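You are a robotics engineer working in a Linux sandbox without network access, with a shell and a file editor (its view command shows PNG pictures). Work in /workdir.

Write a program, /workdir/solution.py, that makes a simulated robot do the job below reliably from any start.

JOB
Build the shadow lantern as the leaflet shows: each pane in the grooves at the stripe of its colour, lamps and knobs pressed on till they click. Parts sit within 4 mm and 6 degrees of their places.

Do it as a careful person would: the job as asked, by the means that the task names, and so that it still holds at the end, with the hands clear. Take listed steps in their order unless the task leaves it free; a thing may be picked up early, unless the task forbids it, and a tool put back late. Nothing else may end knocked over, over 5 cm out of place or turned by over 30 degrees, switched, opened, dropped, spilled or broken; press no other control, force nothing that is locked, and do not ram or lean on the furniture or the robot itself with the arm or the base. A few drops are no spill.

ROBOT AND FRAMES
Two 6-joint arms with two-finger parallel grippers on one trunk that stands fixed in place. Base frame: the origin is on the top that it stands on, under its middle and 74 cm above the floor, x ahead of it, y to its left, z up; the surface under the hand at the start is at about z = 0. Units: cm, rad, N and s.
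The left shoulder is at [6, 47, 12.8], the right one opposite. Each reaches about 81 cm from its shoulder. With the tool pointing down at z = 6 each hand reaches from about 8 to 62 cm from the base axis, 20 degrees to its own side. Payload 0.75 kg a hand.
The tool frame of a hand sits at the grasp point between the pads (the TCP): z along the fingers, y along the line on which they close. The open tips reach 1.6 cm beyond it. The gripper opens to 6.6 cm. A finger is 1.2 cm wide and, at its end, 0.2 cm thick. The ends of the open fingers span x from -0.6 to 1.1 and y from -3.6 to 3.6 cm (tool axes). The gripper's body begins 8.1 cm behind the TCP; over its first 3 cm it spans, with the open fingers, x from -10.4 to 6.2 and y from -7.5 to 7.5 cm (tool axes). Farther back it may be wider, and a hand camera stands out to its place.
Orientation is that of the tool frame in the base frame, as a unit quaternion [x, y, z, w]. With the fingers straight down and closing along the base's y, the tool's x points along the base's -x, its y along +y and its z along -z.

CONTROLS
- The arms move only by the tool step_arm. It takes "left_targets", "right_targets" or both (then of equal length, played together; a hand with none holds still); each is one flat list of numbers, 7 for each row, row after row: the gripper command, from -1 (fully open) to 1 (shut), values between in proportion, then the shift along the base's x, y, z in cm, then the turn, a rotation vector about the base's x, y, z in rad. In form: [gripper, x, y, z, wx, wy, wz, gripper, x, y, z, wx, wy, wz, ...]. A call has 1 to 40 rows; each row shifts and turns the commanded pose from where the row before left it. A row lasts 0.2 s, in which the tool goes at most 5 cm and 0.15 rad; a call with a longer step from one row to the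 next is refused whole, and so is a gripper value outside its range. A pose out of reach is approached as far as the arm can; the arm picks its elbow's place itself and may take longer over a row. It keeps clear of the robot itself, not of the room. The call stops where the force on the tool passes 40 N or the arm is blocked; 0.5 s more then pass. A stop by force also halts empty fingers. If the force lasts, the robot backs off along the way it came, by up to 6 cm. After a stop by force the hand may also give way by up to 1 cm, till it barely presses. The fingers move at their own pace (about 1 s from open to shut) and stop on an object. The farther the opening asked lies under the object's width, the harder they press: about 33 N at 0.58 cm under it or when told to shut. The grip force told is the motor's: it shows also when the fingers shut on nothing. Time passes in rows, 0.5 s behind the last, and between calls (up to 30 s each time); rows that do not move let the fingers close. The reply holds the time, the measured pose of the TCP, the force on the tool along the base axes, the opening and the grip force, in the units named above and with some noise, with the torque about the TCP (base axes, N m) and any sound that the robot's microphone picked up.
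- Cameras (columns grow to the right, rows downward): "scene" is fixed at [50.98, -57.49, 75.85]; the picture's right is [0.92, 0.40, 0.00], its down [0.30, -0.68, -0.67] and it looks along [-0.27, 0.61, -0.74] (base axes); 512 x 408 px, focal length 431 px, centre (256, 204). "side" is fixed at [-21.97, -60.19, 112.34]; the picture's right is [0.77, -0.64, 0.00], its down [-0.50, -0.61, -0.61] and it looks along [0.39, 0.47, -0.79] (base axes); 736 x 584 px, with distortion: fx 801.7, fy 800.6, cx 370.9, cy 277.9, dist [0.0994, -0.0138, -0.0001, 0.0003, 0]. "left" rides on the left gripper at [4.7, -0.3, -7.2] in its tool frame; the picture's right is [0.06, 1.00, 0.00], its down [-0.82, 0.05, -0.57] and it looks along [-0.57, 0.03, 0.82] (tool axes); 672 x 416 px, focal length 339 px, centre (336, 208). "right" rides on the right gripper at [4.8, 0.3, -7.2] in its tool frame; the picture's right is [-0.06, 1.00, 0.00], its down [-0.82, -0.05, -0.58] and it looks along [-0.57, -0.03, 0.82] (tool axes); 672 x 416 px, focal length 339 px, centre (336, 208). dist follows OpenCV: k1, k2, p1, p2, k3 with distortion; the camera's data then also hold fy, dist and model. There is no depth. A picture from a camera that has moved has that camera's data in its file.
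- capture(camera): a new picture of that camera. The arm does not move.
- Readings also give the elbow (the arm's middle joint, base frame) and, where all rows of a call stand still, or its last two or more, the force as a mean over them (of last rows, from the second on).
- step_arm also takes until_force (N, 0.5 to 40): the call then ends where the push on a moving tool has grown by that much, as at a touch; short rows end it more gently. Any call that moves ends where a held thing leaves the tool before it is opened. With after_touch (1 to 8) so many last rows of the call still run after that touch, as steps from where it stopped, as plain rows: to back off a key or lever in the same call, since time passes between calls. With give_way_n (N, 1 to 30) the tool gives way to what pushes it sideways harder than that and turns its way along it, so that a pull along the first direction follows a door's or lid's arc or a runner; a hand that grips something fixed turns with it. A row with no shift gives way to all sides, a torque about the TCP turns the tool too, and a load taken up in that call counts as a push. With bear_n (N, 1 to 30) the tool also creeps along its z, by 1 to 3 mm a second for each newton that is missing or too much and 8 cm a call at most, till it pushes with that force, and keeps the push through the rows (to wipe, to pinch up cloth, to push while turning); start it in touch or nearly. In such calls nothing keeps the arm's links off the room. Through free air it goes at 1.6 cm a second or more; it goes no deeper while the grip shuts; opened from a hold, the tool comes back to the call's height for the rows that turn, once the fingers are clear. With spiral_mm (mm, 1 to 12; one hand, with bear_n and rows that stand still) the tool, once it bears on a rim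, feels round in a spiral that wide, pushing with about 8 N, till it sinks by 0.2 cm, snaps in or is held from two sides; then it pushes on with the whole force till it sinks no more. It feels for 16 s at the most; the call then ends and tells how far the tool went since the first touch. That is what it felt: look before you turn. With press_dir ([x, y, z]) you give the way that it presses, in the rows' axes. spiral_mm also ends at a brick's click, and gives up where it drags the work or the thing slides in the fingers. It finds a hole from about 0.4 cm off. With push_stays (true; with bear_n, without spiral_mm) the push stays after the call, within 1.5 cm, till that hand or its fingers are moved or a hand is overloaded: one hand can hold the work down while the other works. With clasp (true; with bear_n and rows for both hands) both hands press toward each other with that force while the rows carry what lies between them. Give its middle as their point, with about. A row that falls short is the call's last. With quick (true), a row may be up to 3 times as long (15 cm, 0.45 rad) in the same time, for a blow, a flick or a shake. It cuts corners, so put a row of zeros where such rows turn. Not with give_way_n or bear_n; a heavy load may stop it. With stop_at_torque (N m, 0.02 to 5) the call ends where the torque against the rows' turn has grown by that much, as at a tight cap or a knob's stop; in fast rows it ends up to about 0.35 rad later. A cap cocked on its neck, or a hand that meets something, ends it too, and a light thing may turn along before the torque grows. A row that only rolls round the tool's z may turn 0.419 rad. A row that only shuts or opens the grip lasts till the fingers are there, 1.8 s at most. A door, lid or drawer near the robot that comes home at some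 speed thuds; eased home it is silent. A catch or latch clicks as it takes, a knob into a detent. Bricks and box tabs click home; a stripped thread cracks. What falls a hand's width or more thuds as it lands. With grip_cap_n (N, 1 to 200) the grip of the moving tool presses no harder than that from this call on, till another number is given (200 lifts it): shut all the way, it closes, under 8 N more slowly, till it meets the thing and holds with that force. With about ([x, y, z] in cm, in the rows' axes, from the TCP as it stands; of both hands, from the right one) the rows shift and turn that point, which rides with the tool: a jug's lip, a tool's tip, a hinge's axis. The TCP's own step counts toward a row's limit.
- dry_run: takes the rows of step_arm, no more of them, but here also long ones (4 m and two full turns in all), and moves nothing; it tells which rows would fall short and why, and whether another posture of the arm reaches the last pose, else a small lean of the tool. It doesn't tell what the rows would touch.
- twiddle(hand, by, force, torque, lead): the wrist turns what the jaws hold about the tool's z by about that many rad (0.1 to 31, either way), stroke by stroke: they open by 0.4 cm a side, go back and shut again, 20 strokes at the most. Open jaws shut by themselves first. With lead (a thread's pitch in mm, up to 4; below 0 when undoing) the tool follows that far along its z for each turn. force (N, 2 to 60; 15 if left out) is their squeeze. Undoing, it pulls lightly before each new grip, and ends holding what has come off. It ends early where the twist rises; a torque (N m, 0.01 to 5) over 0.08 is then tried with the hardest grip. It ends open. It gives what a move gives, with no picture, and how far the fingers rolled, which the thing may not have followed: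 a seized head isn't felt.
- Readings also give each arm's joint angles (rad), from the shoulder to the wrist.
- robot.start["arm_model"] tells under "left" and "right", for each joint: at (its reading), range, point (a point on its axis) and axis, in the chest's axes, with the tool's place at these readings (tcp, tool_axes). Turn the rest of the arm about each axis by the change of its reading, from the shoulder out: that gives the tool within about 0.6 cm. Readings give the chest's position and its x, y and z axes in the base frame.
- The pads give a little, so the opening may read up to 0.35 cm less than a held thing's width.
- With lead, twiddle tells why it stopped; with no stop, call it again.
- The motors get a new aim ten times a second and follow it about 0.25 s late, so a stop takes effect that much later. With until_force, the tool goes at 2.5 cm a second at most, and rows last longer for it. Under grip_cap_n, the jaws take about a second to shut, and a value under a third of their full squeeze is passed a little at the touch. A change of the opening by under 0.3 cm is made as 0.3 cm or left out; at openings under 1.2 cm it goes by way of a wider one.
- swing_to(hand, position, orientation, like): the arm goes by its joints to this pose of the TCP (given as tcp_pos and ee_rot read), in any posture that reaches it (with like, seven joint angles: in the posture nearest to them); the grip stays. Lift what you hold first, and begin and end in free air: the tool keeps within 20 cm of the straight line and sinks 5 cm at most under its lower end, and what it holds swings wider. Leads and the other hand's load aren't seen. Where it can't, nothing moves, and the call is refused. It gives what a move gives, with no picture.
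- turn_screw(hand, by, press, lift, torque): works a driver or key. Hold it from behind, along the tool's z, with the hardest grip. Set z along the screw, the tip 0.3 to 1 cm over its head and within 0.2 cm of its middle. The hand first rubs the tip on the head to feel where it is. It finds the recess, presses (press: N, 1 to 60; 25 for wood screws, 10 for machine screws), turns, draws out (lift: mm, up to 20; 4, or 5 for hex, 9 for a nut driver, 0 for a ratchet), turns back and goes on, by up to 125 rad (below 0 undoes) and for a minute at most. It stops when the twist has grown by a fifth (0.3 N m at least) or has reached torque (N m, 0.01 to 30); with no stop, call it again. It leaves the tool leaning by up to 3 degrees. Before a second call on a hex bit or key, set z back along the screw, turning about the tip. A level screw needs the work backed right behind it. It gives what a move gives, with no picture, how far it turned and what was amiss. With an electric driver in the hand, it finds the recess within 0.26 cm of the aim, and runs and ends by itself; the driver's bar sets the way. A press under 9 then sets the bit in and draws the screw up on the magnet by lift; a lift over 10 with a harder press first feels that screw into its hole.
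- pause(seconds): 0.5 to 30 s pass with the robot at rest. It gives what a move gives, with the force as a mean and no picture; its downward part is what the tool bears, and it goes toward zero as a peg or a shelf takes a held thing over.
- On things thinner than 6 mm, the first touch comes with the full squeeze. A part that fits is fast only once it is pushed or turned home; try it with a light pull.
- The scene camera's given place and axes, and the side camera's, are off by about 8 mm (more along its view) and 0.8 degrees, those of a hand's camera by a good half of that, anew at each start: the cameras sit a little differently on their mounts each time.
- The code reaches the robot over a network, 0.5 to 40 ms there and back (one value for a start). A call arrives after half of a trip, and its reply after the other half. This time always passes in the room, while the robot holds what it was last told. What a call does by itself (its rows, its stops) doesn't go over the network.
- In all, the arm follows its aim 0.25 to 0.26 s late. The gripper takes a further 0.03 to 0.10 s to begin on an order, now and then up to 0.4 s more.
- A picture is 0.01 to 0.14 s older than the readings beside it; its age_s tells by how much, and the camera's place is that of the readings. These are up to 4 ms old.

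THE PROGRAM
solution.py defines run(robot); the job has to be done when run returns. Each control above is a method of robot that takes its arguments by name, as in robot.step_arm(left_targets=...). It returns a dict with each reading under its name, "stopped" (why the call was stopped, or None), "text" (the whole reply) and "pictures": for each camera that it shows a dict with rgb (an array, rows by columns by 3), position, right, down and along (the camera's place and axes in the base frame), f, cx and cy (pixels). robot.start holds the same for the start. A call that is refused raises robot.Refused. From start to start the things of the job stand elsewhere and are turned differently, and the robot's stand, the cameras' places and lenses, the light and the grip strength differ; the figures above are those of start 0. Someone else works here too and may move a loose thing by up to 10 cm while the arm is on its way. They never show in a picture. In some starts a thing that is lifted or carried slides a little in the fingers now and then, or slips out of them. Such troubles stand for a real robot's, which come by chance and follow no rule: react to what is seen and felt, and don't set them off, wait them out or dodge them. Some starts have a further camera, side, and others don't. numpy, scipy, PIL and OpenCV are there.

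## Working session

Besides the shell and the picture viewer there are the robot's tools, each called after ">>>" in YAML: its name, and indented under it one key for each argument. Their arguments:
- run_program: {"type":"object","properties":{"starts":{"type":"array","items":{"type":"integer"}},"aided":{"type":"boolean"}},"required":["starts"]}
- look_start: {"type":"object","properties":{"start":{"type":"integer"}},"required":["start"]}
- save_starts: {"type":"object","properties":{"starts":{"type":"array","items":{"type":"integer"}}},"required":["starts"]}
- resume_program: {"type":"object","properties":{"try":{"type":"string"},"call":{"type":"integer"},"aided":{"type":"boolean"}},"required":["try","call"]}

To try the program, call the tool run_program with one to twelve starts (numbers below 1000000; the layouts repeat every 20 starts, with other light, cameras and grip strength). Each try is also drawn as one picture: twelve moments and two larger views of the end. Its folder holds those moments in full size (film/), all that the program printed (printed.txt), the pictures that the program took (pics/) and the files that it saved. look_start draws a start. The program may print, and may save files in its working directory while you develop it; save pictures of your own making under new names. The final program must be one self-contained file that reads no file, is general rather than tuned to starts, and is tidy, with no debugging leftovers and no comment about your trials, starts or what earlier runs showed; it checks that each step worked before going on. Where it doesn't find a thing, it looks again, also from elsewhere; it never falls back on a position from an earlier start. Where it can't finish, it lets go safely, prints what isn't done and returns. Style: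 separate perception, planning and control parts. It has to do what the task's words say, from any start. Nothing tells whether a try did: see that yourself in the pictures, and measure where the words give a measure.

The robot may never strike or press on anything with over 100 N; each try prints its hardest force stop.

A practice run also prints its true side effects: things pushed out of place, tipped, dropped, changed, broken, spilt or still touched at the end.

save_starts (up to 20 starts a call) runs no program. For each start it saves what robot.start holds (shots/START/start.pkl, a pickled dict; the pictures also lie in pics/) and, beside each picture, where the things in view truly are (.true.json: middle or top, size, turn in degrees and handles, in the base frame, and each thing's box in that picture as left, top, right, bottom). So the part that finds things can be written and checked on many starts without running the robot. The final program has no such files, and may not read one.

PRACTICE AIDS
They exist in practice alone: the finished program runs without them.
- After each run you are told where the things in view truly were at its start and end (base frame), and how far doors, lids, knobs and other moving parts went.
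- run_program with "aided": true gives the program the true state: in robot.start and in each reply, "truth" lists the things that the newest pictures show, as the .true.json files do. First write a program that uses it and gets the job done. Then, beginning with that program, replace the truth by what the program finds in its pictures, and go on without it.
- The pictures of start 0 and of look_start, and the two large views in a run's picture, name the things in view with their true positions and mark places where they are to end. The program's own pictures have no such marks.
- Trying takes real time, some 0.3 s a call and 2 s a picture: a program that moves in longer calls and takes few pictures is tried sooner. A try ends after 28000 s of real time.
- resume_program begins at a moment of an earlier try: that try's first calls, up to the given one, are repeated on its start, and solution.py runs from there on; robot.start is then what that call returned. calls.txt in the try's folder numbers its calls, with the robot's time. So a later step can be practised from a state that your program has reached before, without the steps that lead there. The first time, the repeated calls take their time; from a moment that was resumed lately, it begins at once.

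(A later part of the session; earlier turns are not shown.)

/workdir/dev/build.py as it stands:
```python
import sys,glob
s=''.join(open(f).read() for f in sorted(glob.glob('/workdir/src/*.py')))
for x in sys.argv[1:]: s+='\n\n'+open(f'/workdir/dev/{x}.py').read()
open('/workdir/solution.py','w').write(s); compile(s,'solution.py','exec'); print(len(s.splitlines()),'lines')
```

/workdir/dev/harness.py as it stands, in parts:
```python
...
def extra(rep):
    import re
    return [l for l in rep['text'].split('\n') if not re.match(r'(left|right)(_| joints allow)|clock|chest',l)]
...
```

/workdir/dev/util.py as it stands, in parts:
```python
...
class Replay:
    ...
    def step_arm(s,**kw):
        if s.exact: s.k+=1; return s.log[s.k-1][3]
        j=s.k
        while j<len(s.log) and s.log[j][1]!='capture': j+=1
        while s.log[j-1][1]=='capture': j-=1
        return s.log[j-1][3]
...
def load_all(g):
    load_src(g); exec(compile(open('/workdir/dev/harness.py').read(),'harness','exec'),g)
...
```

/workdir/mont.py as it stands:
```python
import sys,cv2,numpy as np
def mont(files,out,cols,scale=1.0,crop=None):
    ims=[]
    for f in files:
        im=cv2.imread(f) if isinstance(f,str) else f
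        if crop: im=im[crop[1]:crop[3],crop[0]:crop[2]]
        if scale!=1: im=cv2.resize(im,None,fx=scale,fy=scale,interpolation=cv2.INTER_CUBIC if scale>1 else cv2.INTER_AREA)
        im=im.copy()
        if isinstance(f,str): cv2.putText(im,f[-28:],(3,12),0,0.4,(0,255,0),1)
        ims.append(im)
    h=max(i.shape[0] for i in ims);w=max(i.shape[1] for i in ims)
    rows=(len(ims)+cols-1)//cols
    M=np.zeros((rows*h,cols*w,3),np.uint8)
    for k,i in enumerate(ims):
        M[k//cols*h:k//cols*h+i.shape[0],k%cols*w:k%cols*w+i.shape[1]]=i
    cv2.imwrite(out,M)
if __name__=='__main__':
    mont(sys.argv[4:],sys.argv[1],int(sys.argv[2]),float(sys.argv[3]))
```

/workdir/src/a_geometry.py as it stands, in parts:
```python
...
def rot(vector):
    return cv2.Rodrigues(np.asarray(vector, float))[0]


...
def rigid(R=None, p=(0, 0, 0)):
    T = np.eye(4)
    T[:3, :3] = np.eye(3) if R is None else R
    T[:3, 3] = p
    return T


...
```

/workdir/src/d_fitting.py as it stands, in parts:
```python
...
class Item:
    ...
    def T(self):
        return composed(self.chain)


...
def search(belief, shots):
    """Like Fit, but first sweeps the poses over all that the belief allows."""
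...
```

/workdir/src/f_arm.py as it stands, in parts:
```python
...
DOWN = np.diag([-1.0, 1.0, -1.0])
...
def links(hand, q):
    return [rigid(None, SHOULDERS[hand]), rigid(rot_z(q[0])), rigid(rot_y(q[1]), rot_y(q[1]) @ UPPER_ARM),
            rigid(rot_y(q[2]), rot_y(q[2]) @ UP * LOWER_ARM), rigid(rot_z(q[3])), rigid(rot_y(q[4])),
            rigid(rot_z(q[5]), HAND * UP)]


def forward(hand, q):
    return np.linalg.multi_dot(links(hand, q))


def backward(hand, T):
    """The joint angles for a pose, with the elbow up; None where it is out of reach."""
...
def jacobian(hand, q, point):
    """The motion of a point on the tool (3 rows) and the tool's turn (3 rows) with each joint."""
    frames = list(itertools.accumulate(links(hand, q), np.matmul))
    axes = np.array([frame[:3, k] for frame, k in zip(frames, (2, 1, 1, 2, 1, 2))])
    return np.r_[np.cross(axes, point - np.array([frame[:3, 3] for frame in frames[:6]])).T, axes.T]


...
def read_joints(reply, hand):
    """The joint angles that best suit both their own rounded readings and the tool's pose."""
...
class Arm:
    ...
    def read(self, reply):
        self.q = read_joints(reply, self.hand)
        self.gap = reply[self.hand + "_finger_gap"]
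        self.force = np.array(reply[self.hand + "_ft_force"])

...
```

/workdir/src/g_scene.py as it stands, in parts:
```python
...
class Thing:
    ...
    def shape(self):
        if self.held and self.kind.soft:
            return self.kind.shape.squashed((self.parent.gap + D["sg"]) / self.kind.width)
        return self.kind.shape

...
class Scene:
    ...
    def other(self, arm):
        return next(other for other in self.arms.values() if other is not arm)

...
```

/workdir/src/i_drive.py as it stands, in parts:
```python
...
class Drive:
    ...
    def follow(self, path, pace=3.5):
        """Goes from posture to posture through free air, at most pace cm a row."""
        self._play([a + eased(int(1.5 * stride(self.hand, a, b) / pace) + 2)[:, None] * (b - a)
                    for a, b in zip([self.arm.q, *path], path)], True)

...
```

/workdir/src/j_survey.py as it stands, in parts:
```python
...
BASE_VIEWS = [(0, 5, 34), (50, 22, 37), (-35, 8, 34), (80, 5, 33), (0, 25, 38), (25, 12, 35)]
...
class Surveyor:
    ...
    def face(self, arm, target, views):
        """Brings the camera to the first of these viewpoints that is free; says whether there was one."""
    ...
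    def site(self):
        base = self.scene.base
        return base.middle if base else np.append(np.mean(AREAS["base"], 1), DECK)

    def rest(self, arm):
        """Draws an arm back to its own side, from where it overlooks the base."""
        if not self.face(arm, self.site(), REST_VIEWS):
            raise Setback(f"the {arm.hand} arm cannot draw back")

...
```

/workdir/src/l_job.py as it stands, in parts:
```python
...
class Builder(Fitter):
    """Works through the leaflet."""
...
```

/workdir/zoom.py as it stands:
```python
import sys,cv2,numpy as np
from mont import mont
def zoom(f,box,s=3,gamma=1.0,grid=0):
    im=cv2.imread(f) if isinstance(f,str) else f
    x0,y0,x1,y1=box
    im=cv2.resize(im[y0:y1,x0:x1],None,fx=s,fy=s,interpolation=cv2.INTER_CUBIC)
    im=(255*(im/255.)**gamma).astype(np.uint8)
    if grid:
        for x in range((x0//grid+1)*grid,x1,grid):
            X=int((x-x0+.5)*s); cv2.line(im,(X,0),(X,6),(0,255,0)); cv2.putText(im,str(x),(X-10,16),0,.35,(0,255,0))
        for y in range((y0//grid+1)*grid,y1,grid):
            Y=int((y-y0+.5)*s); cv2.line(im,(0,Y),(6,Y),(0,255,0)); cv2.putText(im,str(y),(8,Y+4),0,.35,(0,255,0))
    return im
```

```bash
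cd /workdir; cat dev/aim.py; grep -H "text" runs/0{27,29,30}*/out.txt | grep -v "heard: snap'\]" | cut -c1-260 | head -30
```

```text
from util import *; load_all(globals())
st,log=pickle.load(open(f'runs/{sys.argv[1]}/log.pkl','rb')); h=sys.argv[2]; a,b=int(sys.argv[3]),int(sys.argv[4])
aim=rigid(DOWN,st[h+'_tcp_pos'])
for n,name,kw,r in log:
    if name!='step_arm' or h+'_targets' not in kw: continue
    for row in np.reshape(kw[h+'_targets'],(-1,7)): aim=rigid(rot(row[4:])@aim[:3,:3],aim[:3,3]+row[1:4])
    q=read_joints(r,h); T=forward(h,q)
    if a<=n<=b and (len(kw[h+'_targets'])>7*12 or r['stopped']):
        c=backward(h,aim); print(n,len(kw[h+'_targets'])//7,q.round(2),'aim-read',(aim[:3,3]-T[:3,3]).round(2),(1e3*rotvec(aim[:3,:3]@T[:3,:3].T)).round(),'dq',None if c is None else (1e3*(c-q)).round(),'wrist',(T[:3,3]-HAND*T[:3,2]).round(1),r['stopped'] or '')
    if r['stopped']: aim=T
runs/027_start300/out.txt:   peck 3 [0.4 0.5]    hover [-0.7  0.7 -3.6]      text ['stopped in row 6 (left hand): the held thing left the tool; the commanded pose is now the measured one']
runs/027_start303/out.txt:      text ['stopped in row 4 (right hand): the held thing left the tool; the commanded pose is now the measured one']
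runs/029_start321/out.txt:      text ['stopped in row 6 (left hand): the held thing left the tool; the commanded pose is now the measured one']
runs/030_start419/out.txt:      text ['the right wrist leant on something, up to 20 N', 'stops so far: 1', 'stopped in row 37 (right hand): the arm was blocked; the commanded pose is now the measured one']
runs/030_start419/out.txt:      text ['stops so far: 1']
runs/030_start419/out.txt:      text ['stops so far: 1']
runs/030_start419/out.txt:      text ['stops so far: 1']
runs/030_start419/out.txt:      text ['stops so far: 1']
runs/030_start419/out.txt:      text ['stops so far: 1']
runs/030_start419/out.txt:      text ['stops so far: 1']
runs/030_start419/out.txt:      text ['stops so far: 1']
runs/030_start419/out.txt:      text ['stops so far: 1']
runs/030_start419/out.txt:      text ['stops so far: 1']
runs/030_start419/out.txt:      text ['stops so far: 1']
runs/030_start419/out.txt:      text ['stops so far: 1']
runs/030_start419/out.txt:      text ['stops so far: 1']
runs/030_start419/out.txt:   peck 0 [0. 0.]      text ['stops so far: 1']
runs/030_start419/out.txt:    hover [ 3.6  1.  -0.9]      text ['stops so far: 1']
runs/030_start419/out.txt:    hover [-3.8 -1.1  2.9]      text ['stops so far: 1']
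runs/030_start419/out.txt:      text ['stops so far: 1']
runs/030_start419/out.txt:      text ['stops so far: 1']
runs/030_start419/out.txt:      text ['stops so far: 1']
runs/030_start419/out.txt:      text ['stops so far: 1']
runs/030_start419/out.txt:      text ['stops so far: 1']
runs/030_start419/out.txt:      text ['stops so far: 1']
runs/030_start419/out.txt:      text ['stops so far: 1']
runs/030_start419/out.txt:      text ['stops so far: 1']
runs/030_start419/out.txt:      text ['stops so far: 1']
runs/030_start419/out.txt:      text ['stops so far: 1']
runs/030_start419/out.txt:      text ['stops so far: 1']
```

```bash
cd /workdir; cat > /tmp/q.py <<'EOF'
from util import *; load_all(globals())
for run,h in (('027_start300','left'),('027_start303','right'),('029_start321','left'),('030_start419','right')):
    st,log=pickle.load(open(f'runs/{run}/log.pkl','rb')); aim=rigid(DOWN,st[h+'_tcp_pos']); L=[]
    for n,name,kw,r in log:
        if name!='step_arm' or h+'_targets' not in kw: continue
        rows=np.reshape(kw[h+'_targets'],(-1,7))
        for row in rows: aim=rigid(rot(row[4:])@aim[:3,:3],aim[:3,3]+row[1:4])
        q=read_joints(r,h); T=forward(h,q); c=backward(h,aim)
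        L.append((n,len(rows),q.round(2),None if c is None else (1e3*(c-q)).round(),(aim[:3,3]-T[:3,3]).round(2),r['stopped'] or ''))
        if r['stopped']: aim=T
    k=[i for i,l in enumerate(L) if l[-1]][0]; print(run)
    for l in L[k-3:k+8]: print('  ',*l)
EOF
dev/p /tmp/q.py
```

```text
027_start300
   567 4 [-1.09  0.68  0.78 -0.05  1.16  0.12] [  1. -34.  15.   8. -21. -12.] [0.18 0.15 1.72] 
   568 7 [-1.09  0.69  0.74 -0.04  1.2   0.11] [  1. -19.  -1.   1. -13.   3.] [ 0.16 -0.05  1.36] 
   571 4 [-1.09  0.69  0.77 -0.04  1.18  0.11] [  6. -37.   6.  -3. -19.   8.] [0.3  0.15 2.31] 
   572 8 [-1.09  0.7   0.74 -0.05  1.2   0.13] [  6. -48.  38.   0. -39.  -3.] [0.26 0.31 1.93] stopped in row 6 (left hand): the held thing left the tool; the commanded pose is now the measured one
   573 5 [-1.09  0.7   0.73 -0.05  1.19  0.13] [  3. -20.   8.   1.  -4.  -1.] [0.1  0.24 1.  ] 
   574 1 [-1.09  0.7   0.73 -0.05  1.19  0.13] [  3. -19.   6.   1.  -2.  -1.] [0.1  0.23 1.01] 
   575 8 [-1.09  0.67  0.68 -0.05  1.23  0.12] [  4. -17.  17.   0.  -7.   4.] [0.11 0.3  0.45] 
   576 7 [-1.09  0.66  0.63 -0.05  1.32  0.12] [  2. -18.  20.   2. -11.   5.] [0.06 0.24 0.41] 
   578 18 [-1.11 -0.52  2.01  0.02  1.14  0.01] [  8.  17.  19.  -6. -16.   5.] [ 0.19 -0.14 -1.08] 
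   580 1 [-1.1  -0.52  2.01  0.01  1.14  0.02] [  3.  15.  19.   1. -16.  -0.] [ 0.18 -0.12 -1.05] 
   606 12 [-1.14 -0.39  2.55  0.45  0.56 -0.77] [ 17.  36.   1.  -6. -42.   9.] [ 0.28 -0.36 -0.79] 
027_start303
   293 10 [ 0.83 -0.24  2.51 -0.06  0.69  0.08] [  4.  13.   5.  -6. -36.  15.] [ 0.22  0.33 -0.33] 
   294 8 [ 0.83 -0.16  2.53 -0.06  0.58  0.09] [  5.  19.   6.  -8. -37.  16.] [ 0.13  0.26 -0.48] 
   295 1 [ 0.83 -0.16  2.53 -0.06  0.58  0.07] [  2.  19.   6.  -5. -36.  35.] [ 0.15  0.19 -0.49] 
   296 7 [ 0.83 -0.22  2.51 -0.06  0.64  0.06] [ 5. 11. -5. -9. -7. 23.] [ 0.15  0.22 -0.12] stopped in row 4 (right hand): the held thing left the tool; the commanded pose is now the measured one
   297 5 [ 0.83 -0.21  2.51 -0.06  0.61  0.07] [ 2.  6.  6. -4. -8.  2.] [-0.1  -0.08 -0.28] 
   298 5 [ 0.84 -0.21  2.51 -0.07  0.6   0.09] [ 1.  5. -1.  1. -1. -4.] [-0.03  0.01 -0.12] 
   299 13 [ 0.98 -0.46  2.05 -0.01  1.03 -0.08] [ 6. -3. -3. -9.  8. 11.] [-0.1  -0.08  0.13] 
   306 16 [ 1.01  0.62  0.87 -0.03  1.43 -0.08] [  3. -25.  16.  -2.  -9.   2.] [-0.21 -0.11  0.87] 
   308 4 [ 1.01  0.59  0.94 -0.01  1.37 -0.09] [  1. -23.   1.  -2.   4.   3.] [-0.12 -0.14  1.24] 
   312 4 [ 1.01  0.59  0.96 -0.01  1.35 -0.09] [ -1. -24.   5.  -0.   2.   4.] [-0.07 -0.2   1.17] 
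   313 4 [ 1.01  0.59  0.98 -0.01  1.33 -0.09] [  1. -24.   4.  -1.   2.   4.] [-0.11 -0.15  1.17] 
029_start321
   510 9 [-1.17  0.13  2.02 -0.08  0.89  0.46] [  2.  -4.   3.  -2. -16.   3.] [ 0.15 -0.2   0.11] 
   511 8 [-1.17  0.18  2.05 -0.09  0.81  0.48] [  1.  -1.   1.   1. -18.  -5.] [ 0.19 -0.27  0.05] 
   512 1 [-1.17  0.18  2.05 -0.1   0.81  0.48] [ -1.  -0.   1.   5. -18.  -5.] [ 0.17 -0.28  0.03] 
   513 7 [-1.17  0.13  2.02 -0.09  0.88  0.46] [ -1.  -5.  -1.   2. -12.   4.] [ 0.12 -0.29  0.25] stopped in row 6 (left hand): the held thing left the tool; the commanded pose is now the measured one
   514 5 [-1.17  0.13  2.02 -0.09  0.87  0.45] [ 1. -1.  2. -3. -5.  7.] [ 0.01 -0.04  0.01] 
   516 13 [-1.28 -0.55  2.07 -0.05  1.1   0.07] [ 3. -8. 13. -9. -3. 10.] [-0.15  0.22 -0.24] 
   518 1 [-1.27 -0.55  2.07 -0.05  1.1   0.07] [ 3. -8. 13. -9. -1. 10.] [-0.17  0.24 -0.24] 
   522 11 [-0.81 -0.28  2.12 -0.25  1.08  0.82] [-1. -8.  7.  9. -4. -6.] [ 0.01  0.2  -0.01] 
   524 12 [-1.29 -0.57  2.08 -0.04  1.11  0.05] [  9.  -2.   8. -12.   1.  14.] [-0.    0.16 -0.26] 
   526 39 [-0.98  0.3   1.68 -0.01  1.22 -2.55] [  4. -28.  33.  -8. -47.  10.] [ 0.03 -0.01  0.23] 
   527 1 [-0.98  0.3   1.68 -0.01  1.21 -2.55] [  4. -28.  33.  -8. -45.  10.] [0.02 0.02 0.23] 
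030_start419
   180 8 [ 1.08  0.58  0.95  0.01  1.53 -0.5 ] [  2. -20.  21. -10. -31.   9.] [0.16 0.09 0.46] 
   181 8 [ 1.08  0.59  0.83  0.    1.65 -0.5 ] [  2. -24.  26.  -9. -41.   3.] [0.18 0.2  0.51] 
   184 17 [ 1.1  -0.6   2.08 -0.01  1.12  0.05] [  5.   5.  24. -14. -31.  17.] [ 0.21  0.16 -0.79] 
   197 38 [ 0.53  0.93  0.77  0.74  1.8  -1.88] [-10. -10.  55.  -9. -66. -50.] [ 0.6  -0.21 -1.27] stopped in row 37 (right hand): the arm was blocked; the commanded pose is now the measured one
   200 38 [ 1.13 -0.55  2.03 -0.07  1.17  0.08] [-25. -17.  66.  42. -66.  -6.] [-0.09 -0.07 -1.52] 
   202 1 [ 1.13 -0.55  2.04 -0.07  1.17  0.08] [-25. -18.  63.  42. -65.  -6.] [-0.1  -0.06 -1.41] 
   203 11 [ 0.93  0.15  1.58  0.14  1.17 -0.57] [-15. -15.  47.  40. -50. -10.] [-0.08 -0.14 -0.59] 
   205 11 [ 1.11 -0.57  2.06 -0.02  1.15  0.06] [-25. -20.  65.  42. -67.  -8.] [-0.09 -0.09 -1.36] 
   212 38 [ 0.49  0.87  0.85  0.8   1.72 -1.95] [-2.  7. 13. -5. -4. -1.] [-0.06 -0.21 -0.73] 
   214 40 [ 1.17 -0.14  1.99 -0.37  0.93  0.73] [-16.  -3.  64.   7. -92.  27.] [ 0.06 -0.16 -1.65] 
   215 4 [ 1.21 -0.11  1.99 -0.38  0.9   0.76] [ -9. -19.  53.  -0. -87.  37.] [-0.05  0.06 -0.57] 
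```

```bash
cd /workdir; cat > dev/x_sw.py <<'EOF'
@experiment
def run(robot):
    job=Builder(robot); sc=job.scene
    for hand in ('right','left'):
        arm=sc.arms[hand]; d=job.drives[arm]; job.rest(sc.other(arm))
        def tour(tag):
            for k in range(2):
                job.rest(arm); d.follow([arm.q+.05]); print(tag,hand,'rest',(1e3*(backward(hand,d.aim)-arm.q)).round())
                job.face(arm,job.site(),BASE_VIEWS[1:]); d.follow([arm.q+.05]); print(tag,hand,'view',(1e3*(backward(hand,d.aim)-arm.q)).round())
        tour('a'); job.rest(arm); q0=arm.q; t=robot.clock
        robot.step_arm(**{hand+'_targets':[-1,.5,.5,1,.03,.03,.03]})
        T=d.aim
        r=robot.swing_to(hand=hand,position=T[:3,3].tolist(),orientation=Rotation.from_matrix(T[:3,:3]).as_quat().tolist(),like=list(robot.last[hand+'_joint angles']))
        print(extra(r),r['stopped'],robot.clock-t)
        for a in sc.arms.values(): a.read(r)
        print('moved',(1e3*(arm.q-q0)).round(),'dq',(1e3*(backward(hand,d.aim)-arm.q)).round())
        tour('b')
EOF
python3 dev/build.py harness x_sw
```

```text
2204 lines
```

>>> run_program:
  starts: [0]
  aided: true

```text
start 0: the program ran to its end; ended at 106 s after 40 calls; force stops 0; side effects: none; picture: runs/031_start0/film.png
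truly, at the start (base frame, cm): lantern base middle [31.1, -4.4, 1.9], turned 171.0 degrees; bamboo spindle middle [37.0, -34.5, 7.2], turned -90.0 degrees; picture drum middle [28.0, -34.5, 3.9], turned -90.0 degrees; vane wheel middle [19.0, -33.5, 1.7], turned -90.0 degrees; lantern post middle [39.5, 25.0, 8.2], turned -90.0 degrees; lantern post middle [39.5, 20.0, 8.2], turned -90.0 degrees; lantern post middle [39.5, 15.0, 8.2], turned -90.0 degrees; lantern post middle [39.5, 10.0, 8.2], turned -90.0 degrees; red lantern pane middle [24.9, -23.0, 6.1], turned -90.0 degrees; yellow lantern pane middle [29.9, -23.0, 6.1], turned -90.0 degrees; red lantern pane middle [34.9, -23.0, 6.1], turned -90.0 degrees; yellow lantern pane middle [39.9, -23.0, 6.1], turned -90.0 degrees; lantern top frame middle [24.5, 12.8, 1.6], turned -90.0 degrees; little lamp middle [18.0, -19.0, 1.8], turned -90.0 degrees; little lamp middle [18.0, -23.5, 1.8], turned -90.0 degrees; gold knob middle [18.5, 26.0, 1.7], turned -90.0 degrees
truly, at the end (base frame, cm): lantern base middle [31.1, -4.4, 1.9], turned 171.0 degrees; bamboo spindle middle [37.0, -34.5, 7.2], turned -90.0 degrees; picture drum middle [28.0, -34.5, 3.9], turned -90.0 degrees; vane wheel middle [19.0, -33.5, 1.7], turned -90.0 degrees; lantern post middle [39.5, 25.0, 8.2], turned -90.0 degrees; lantern post middle [39.5, 20.0, 8.2], turned -90.0 degrees; lantern post middle [39.5, 15.0, 8.2], turned -90.0 degrees; lantern post middle [39.5, 10.0, 8.2], turned -90.0 degrees; red lantern pane middle [24.9, -23.0, 6.1], turned -90.0 degrees; yellow lantern pane middle [29.9, -23.0, 6.1], turned -90.0 degrees; red lantern pane middle [34.9, -23.0, 6.1], turned -90.0 degrees; yellow lantern pane middle [39.9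, -23.0, 6.1], turned -90.0 degrees; lantern top frame middle [24.5, 12.8, 1.6], turned -90.0 degrees; little lamp middle [18.0, -19.0, 1.8], turned -90.0 degrees; little lamp middle [18.0, -23.5, 1.8], turned -90.0 degrees; gold knob middle [18.5, 26.0, 1.7], turned -90.0 degrees
time 87.37645030021667
```

```bash
cd /workdir; cat runs/031_start0/out.txt; grep -n swing runs/031_start0/calls.txt | cut -c1-300
```

```text
a right rest [  5.  -5.  14.  -4. -28.  10.]
a right view [  0.  -8.  18.   1. -30.  -2.]
a right rest [  3.  -6.  17.  -3. -31.   3.]
a right view [  1.  -5.  14.  -1. -31.  -3.]
[] None 1.5
moved [ -1.  14.  16.   7. -18.   2.] dq [  7. -12.   3. -11.  -8.  10.]
b right rest [  6.  -7. -17.  -6.  -4.   9.]
b right view [  2. -11.  -7.   2.  -5.   5.]
b right rest [ 2. -4. -8. -4. -6.  5.]
b right view [-2. -8. -9.  6. -3. -2.]
a left rest [ -4.   3.   7.   6. -17. -11.]
a left view [ -7. -10.   7.   1. -19.  -4.]
a left rest [ -9.  -3.  11.   9. -16. -19.]
a left view [ -3. -13.  12.  -2. -19.   1.]
[] None 1.5
moved [ -5.   8.   9.   5.  -4. -14.] dq [  1. -13.   1.  -2.  -9.   3.]
b left rest [  1.  -5. -15.   1.   0.  -0.]
b left view [ -1.  -6. -15.  -5.   1.   0.]
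b left rest [  0.  -4. -10.  -1.  -5.  -0.]
b left view [-1. -9. -8. -3.  2.  1.]
12:12 34.1 s swing_to
32:32 85.5 s swing_to
```

```bash
cd /workdir; cat > dev/sag.py <<'EOF'
from util import *; load_all(globals())
def data(run,h):
    st,log=pickle.load(open(f'runs/{run}/log.pkl','rb')); aim=rigid(DOWN,st[h+'_tcp_pos']); L=[]; qp=None
    for n,name,kw,r in log:
        if name!='step_arm' or h+'_targets' not in kw: continue
        if r['stopped'] or 'out of reach' in r['text']: break
        rows=np.reshape(kw[h+'_targets'],(-1,7)); A=[]
        for row in rows: aim=rigid(rot(row[4:])@aim[:3,:3],aim[:3,3]+row[1:4]); A.append(aim)
        q=read_joints(r,h)
        if len(rows)>=8 and len(rows)<40 and np.abs(rows[-1,1:]).max()>1e-4 and np.abs(rows[-2,1:]).max()<1e-6:
            c=backward(h,A[-2]); c2=backward(h,A[-1])
            if c is not None and c2 is not None and (np.abs(c-c2)>.0005).all(): L.append((q,c,np.sign(c-c2),c2))
    return L
def feats(h,q):
    F=list(itertools.accumulate(links(h,q),np.matmul))
    pts=[F[2][:3,3],F[3][:3,3],F[6][:3,3]]  # elbow, wrist, tcp
    z=[-jacobian(h,q,p)[2] for p in pts]; z[0]=z[0]*(np.arange(6)<2); z[1]=z[1]*(np.arange(6)<3)
    return np.array(z).T/30
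if __name__=='__main__':
  for h in ('right','left'):
    for run in sys.argv[1:]:
        L=data(run,h); X=[];Y=[]
        for q,c,w,_ in L:
            Ji=np.linalg.inv(jacobian(h,c,forward(h,c)[:3,3])); f=feats(h,q); G=np.zeros((6,8))
            G[1,:3]=f[1]; G[2,3:5]=f[2,1:]; G[3,5]=f[3,2]; G[4,6]=f[4,2]
            X.append(np.c_[-Ji[:,:3]*10,G[:,:7],np.diag(w)]); Y.append(1e3*(c-q))
        X=np.array(X);Y=np.array(Y); X[:,:,:3]*=10
        b=np.linalg.lstsq(X.reshape(-1,X.shape[2]),Y.ravel(),rcond=None)[0]; res=Y-X@b
        print(h,run,len(L),'dp mm',b[:3].round(1),'g',b[3:10].round(0),'drag',b[10:].round(1),'res',res.std(0).round(1),'raw',(Y-X[:,:,10:]@b[10:]).std(0).round(1),'sag',(X[:,:,3:10]@b[3:10]).mean(0).round())
EOF
dev/p dev/sag.py 030_start4{02,07,10,13,14,18}
```

```text
right 030_start402 69 dp mm [-1.  -3.   6.9] g [  1. -23.  10.  20. -21.  15.  10.] drag [1.5 9.7 6.9 2.  4.9 3. ] res [8.2 5.2 6.1 5.8 4.8 9.4] raw [ 8.4 10.2  9.3  7.7  7.1 11.7] sag [  0. -12.  -4.   0.   1.   0.]
right 030_start407 69 dp mm [-0.9 -0.9  8. ] g [ -3. -15.   2.   0.  -4.  -1.  -9.] drag [2.2 8.9 6.5 3.  2.1 6. ] res [5.3 3.8 4.4 4.4 4.7 6.7] raw [ 5.8 10.6  8.9  8.7  5.7 12.4] sag [  0. -12.  -4.  -0.  -1.   0.]
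right 030_start410 62 dp mm [ 0.4 -1.5  9.2] g [ -7.   3. -13.  -6.   2.   1.  -4.] drag [2.7 8.6 7.6 3.7 4.4 4.4] res [3.4 3.3 4.3 4.  4.3 6. ] raw [ 3.6 10.1 10.4  8.2  6.8 11.6] sag [  0. -12.  -4.   0.  -1.   0.]
right 030_start413 66 dp mm [ 1.8 -0.3  9.6] g [ -8.  12. -20.  -4.  -2.  -6.   9.] drag [2.5 7.9 6.2 3.6 2.4 3.8] res [3.4 4.4 4.2 3.9 3.1 5.3] raw [ 7.1 14.1 11.8 16.8  8.4 21.9] sag [  0. -10.  -6.   0.   1.   0.]
right 030_start414 68 dp mm [ 1.5 -2.   8.4] g [-10.   2. -11.   1.  -5.   7.   6.] drag [ 2.7 11.9  8.3  1.7  3.1  1.8] res [4.8 5.8 7.7 4.8 5.  6.9] raw [ 6.2 12.2 13.8 11.5  7.7 16.9] sag [  0. -14.  -5.  -0.   1.   0.]
right 030_start418 64 dp mm [ 0.9 -1.8  8.2] g [ -9.   7. -16.  -7.   1.   5.  -2.] drag [ 1.1 10.5  4.8  1.7  3.8  1.5] res [4.5 4.3 5.  3.9 4.8 6.1] raw [ 4.9 11.9 10.6  7.4  7.3 11.3] sag [  0. -11.  -6.  -0.  -0.   0.]
left 030_start402 69 dp mm [-0.7  1.8  6.6] g [ -4.  -1. -10.  -6.  -0. -14.   4.] drag [1.8 9.5 4.8 3.3 1.5 3.7] res [3.3 5.  4.7 6.6 4.1 8.1] raw [ 3.3 10.8  7.5 13.8  5.3 16.1] sag [  0. -14.  -6.  -0.   1.   0.]
left 030_start407 63 dp mm [ 0.8 -1.7  5.7] g [ -7. -10.   2. -12.   1. -11.  -4.] drag [3.5 8.8 5.1 3.1 2.5 4.4] res [4.1 4.8 6.5 4.2 4.2 6.4] raw [ 3.9 11.6 12.4 12.   7.3 15.8] sag [  0. -10. -10.  -0.  -0.   0.]
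left 030_start410 67 dp mm [0.  1.7 5.2] g [ -8.  -8.  -2.  12. -11.  -1.   1.] drag [ 3.1 12.9  4.6  2.9  3.5  4.3] res [3.  4.7 4.3 4.2 5.  6.4] raw [ 3.1  9.9  6.6  8.5  5.3 10.8] sag [  0. -16.  -1.   0.   0.   0.]
left 030_start413 66 dp mm [ 1.9 -0.7  4.1] g [-12.   8. -11. -12.   3.  -3.  -9.] drag [ 3.1 10.   4.8  3.2  3.1  3.5] res [2.8 3.7 5.1 4.  3.9 5.9] raw [ 3.   9.3  9.3  7.5  5.1 11.8] sag [ 0. -8. -8. -0. -1.  0.]
left 030_start414 55 dp mm [-0.9  1.3  3.6] g [ -3. -15.   3.   3.  -7.   4.   4.] drag [ 3.1 10.7  4.4  3.   0.9  3. ] res [3.2 4.1 6.3 3.9 5.4 5.4] raw [3.2 8.8 8.2 6.6 5.9 8.2] sag [  0. -13.  -5.  -0.   0.   0.]
left 030_start418 60 dp mm [-1.2  0.4  6.2] g [ -8.  -2.  -8. -10.   3.  -6.  -7.] drag [ 3.2 11.1  5.   5.6  2.   5.8] res [4.8 5.1 6.1 5.1 4.1 8.1] raw [ 5.1 11.1  8.5 13.7  5.8 16. ] sag [  0. -14.  -6.  -0.  -1.   0.]
```

```bash
cd /workdir; cat > /tmp/q.py <<'EOF'
from sag import *
runs=[f'030_start4{k}' for k in ('02','07','10','13','14','18')]+['029_start300','029_start315','027_start306','027_start309','027_start312']
for mode in ('const','tcp','wrist','wrist+c','all'):
  X=[];Y=[];n=2*len(runs);k=0;Q=[]
  for h in ('right','left'):
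    for run in runs:
        for q,c,w,_ in data(run,h):
            Ji=np.linalg.inv(jacobian(h,c,forward(h,c)[:3,3])); f=feats(h,q); G=np.zeros((6,6))
            if mode in('const','wrist+c'): G[1,0]=1;G[2,1]=1
            if mode in('tcp','all'): G[1,0]=f[1,2];G[2,1]=f[2,2]
            if mode in('wrist','wrist+c','all'): G[1,2]=f[1,1];G[2,3]=f[2,1]
            if mode=='all': G[1,4]=f[1,0]; G[4,5]=f[4,2]
            O=np.zeros((6,6*n)); O[:,6*k:6*k+6]=-Ji*np.r_[100,100,100,1,1,1]
            X.append(np.c_[G,np.diag(w),O]); Y.append(1e3*(c-q)); Q.append(q)
        k+=1
  X=np.array(X);Y=np.array(Y); b=np.linalg.lstsq(X.reshape(-1,X.shape[2]),Y.ravel(),rcond=None)[0]; res=Y-X@b
  print(mode,b[:6].round(1),'drag',b[6:12].round(1),'res',res.std(0).round(1),'off',b[12:].reshape(-1,6).mean(0).round(1),b[12:].reshape(-1,6).std(0).round(1))
EOF
dev/p /tmp/q.py
```

```text
const [-11.8  -8.   -0.   -0.    0.    0. ] drag [2.4 7.7 7.1 3.8 3.2 4.2] res [4.1 7.2 5.7 4.9 4.8 6.7] off [-0.2 -0.2  7.7  0.9 -0.5  0.8] [0.8 0.9 2.  3.  1.6 5.1]
tcp [-10.8  -5.6  -0.   -0.    0.   -0. ] drag [2.5 9.1 6.6 3.6 3.  4.3] res [4.  5.4 5.7 4.9 4.8 6.7] off [-0.4 -0.2  7.6  0.7 -0.1  0.8] [0.8 1.1 1.8 2.6 1.6 5.1]
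wrist [ -0.   -0.  -11.8  -6.9   0.    0. ] drag [2.5 9.7 6.6 3.7 3.1 4.3] res [4.1 5.1 5.7 4.9 4.8 6.7] off [-0.4 -0.1  7.5  0.8 -0.2  0.9] [0.8 1.  1.9 2.7 1.6 5. ]
wrist+c [  3.1  -7.  -13.9   0.5   0.   -0. ] drag [ 2.5 10.   6.8  3.6  3.2  4.2] res [4.1 5.  5.7 4.9 4.8 6.7] off [-0.4 -0.1  7.3  0.8  0.2  0.9] [0.8 1.  1.9 2.4 1.6 5. ]
all [-4.  -3.8 -6.  -2.4 -5.4 -1.2] drag [ 2.5 10.2  6.6  3.6  3.1  4.2] res [4.1 4.9 5.7 4.9 4.8 6.7] off [-0.4 -0.1  7.4  0.6  0.1  0.9] [0.8 1.  1.9 2.5 1.6 5. ]
```

```bash
cd /workdir; cat > dev/mid.py <<'EOF'
# midway stops: kind, depth and force at the stop, depth after the second sink
import sys,glob,re
for a in sys.argv[1:]:
  for d in sorted(glob.glob(f'runs/{a}*')):
    L=open(d+'/out.txt').read().split('\n'); kind=''
    S=lambda l:re.search(r'sink (\S+) \[\s*\S+\s+\S+\s+(\S+).*F (\S+)',l)
    for i,l in enumerate(L[:-3]):
        if ' cost ' in l: kind=l.split(' tilt')[0]
        m=S(l)
        if m and 'look' in L[i+1] and float(m.group(2))<-3.5 and (float(m.group(2))<-13 or not re.search('pane|frame',kind)):
            j=i+1
            while 'look' in L[j] or 'regain' in L[j]: j+=1
            k=j
            while S(L[k]): k+=1
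            if k>j: print(d[5:],kind,m.groups(),'->',S(L[k-1]).groups(),L[k].split()[0])
EOF
dev/p dev/mid.py 030 029 027
```

```text
030_start402 vane wheel right ('0.86', '-4.9', '-0.3') -> ('1.63', '-14.3', '6.5') confirm
030_start402 red pane right ('10.51', '-96.', '12.2') -> ('11.15', '-98.4', '15.3') jump
030_start403 yellow pane right ('10.00', '-95.', '8.0') -> ('11.04', '-96.3', '12.4') peck
030_start410 yellow pane right ('10.45', '-94.6', '11.3') -> ('11.13', '-97.6', '14.9') peck
030_start413 red pane right ('10.51', '-96.3', '11.9') -> ('11.14', '-98.', '20.1') peck
030_start414 yellow pane right ('10.45', '-95.3', '13.0') -> ('11.15', '-98.1', '6.0') peck
030_start414 yellow pane right ('10.27', '-94.9', '11.0') -> ('11.15', '-98.1', '12.9') peck
030_start417 post left ('1.10', '-7.2', '-0.1') -> ('1.96', '-17.3', '12.9') confirm
030_start418 post left ('0.83', '-4.7', '0.5') -> ('1.50', '-11.5', '3.9') peck
029_start315 drum right ('0.57', '-3.7', '[0.5') -> ('2.25', '-20.8', '[-0.7') confirm
029_start321 post left ('0.98', '-7.2', '[') -> ('0.81', '-5.6', '[0.2') peck
027_start300 knob left ('0.65', '-4.', '[') -> ('0.67', '-3.8', '[-2.9') peck
027_start300 knob left ('0.67', '-4.', '[') -> ('0.68', '-3.9', '[-3.5') peck
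027_start303 post left ('0.92', '-6.9', '[') -> ('1.87', '-16.9', '[-0.1') confirm
027_start303 post left ('1.08', '-7.6', '[-0.5') -> ('1.89', '-17.6', '[') confirm
027_start303 yellow pane right ('11.15', '-104.7', '[-1.7') -> ('11.15', '-106.7', '[0.9') confirm
027_start303 knob left ('0.85', '-6.4', '[') -> ('1.33', '-11.9', '[') push
027_start306 post left ('0.59', '-3.6', '[-1.6') -> ('0.86', '-5.8', '[-0.3') peck
027_start306 knob left ('0.92', '-6.2', '[') -> ('1.53', '-11.7', '[') push
027_start309 lamp right ('0.67', '-4.7', '[0.4') -> ('1.18', '-8.', '[-1.4') push
027_start309 vane wheel right ('0.63', '-4.', '[') -> ('1.65', '-14.8', '[0.8') confirm
027_start309 post left ('0.66', '-4.6', '[') -> ('1.82', '-17.5', '[-0.6') confirm
027_start309 knob left ('0.69', '-4.8', '[-0.3') -> ('1.53', '-12.', '[') push
027_start315 post left ('0.78', '-4.8', '[-0.1') -> ('1.96', '-16.9', '[') confirm
027_start315 red pane right ('5.29', '-44.5', '[-1.') -> ('5.92', '-53.4', '[-0.3') jump
027_start315 red pane right ('1.97', '-13.4', '[1.4') -> ('2.07', '-15.', '[') jump
027_start315 red pane right ('2.16', '-16.5', '[1.') -> ('2.61', '-20.1', '[-0.2') peck
027_start315 red pane right ('2.07', '-18.3', '[1.7') -> ('2.96', '-25.', '[') jump
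027_start315 red pane right ('2.84', '-25.8', '[1.2') -> ('4.09', '-36.8', '[0.6') peck
027_start315 red pane right ('4.17', '-39.4', '[1.2') -> ('5.40', '-47.2', '[1.') jump
027_start315 red pane right ('5.78', '-52.4', '[0.5') -> ('6.72', '-60.4', '[') peck
027_start315 red pane right ('7.28', '-66.8', '[0.8') -> ('8.18', '-75.2', '[1.3') jump
027_start315 red pane right ('9.85', '-94.', '[-0.4') -> ('10.91', '-96.7', '[-0.7') peck
027_start315 red pane right ('10.85', '-101.7', '[-0.4') -> ('11.15', '-102.7', '[-2.9') jump
027_start315 red pane right ('2.35', '-18.', '[0.5') -> ('0.58', '-0.6', '[-0.9') peck
027_start315 red pane right ('9.48', '-92.6', '[') -> ('10.82', '-96.1', '[') jump
027_start315 red pane right ('10.46', '-95.6', '[') -> ('11.06', '-96.7', '[') peck
027_start315 red pane right ('9.70', '-93.8', '[') -> ('10.94', '-97.8', '[-1.5') peck
```

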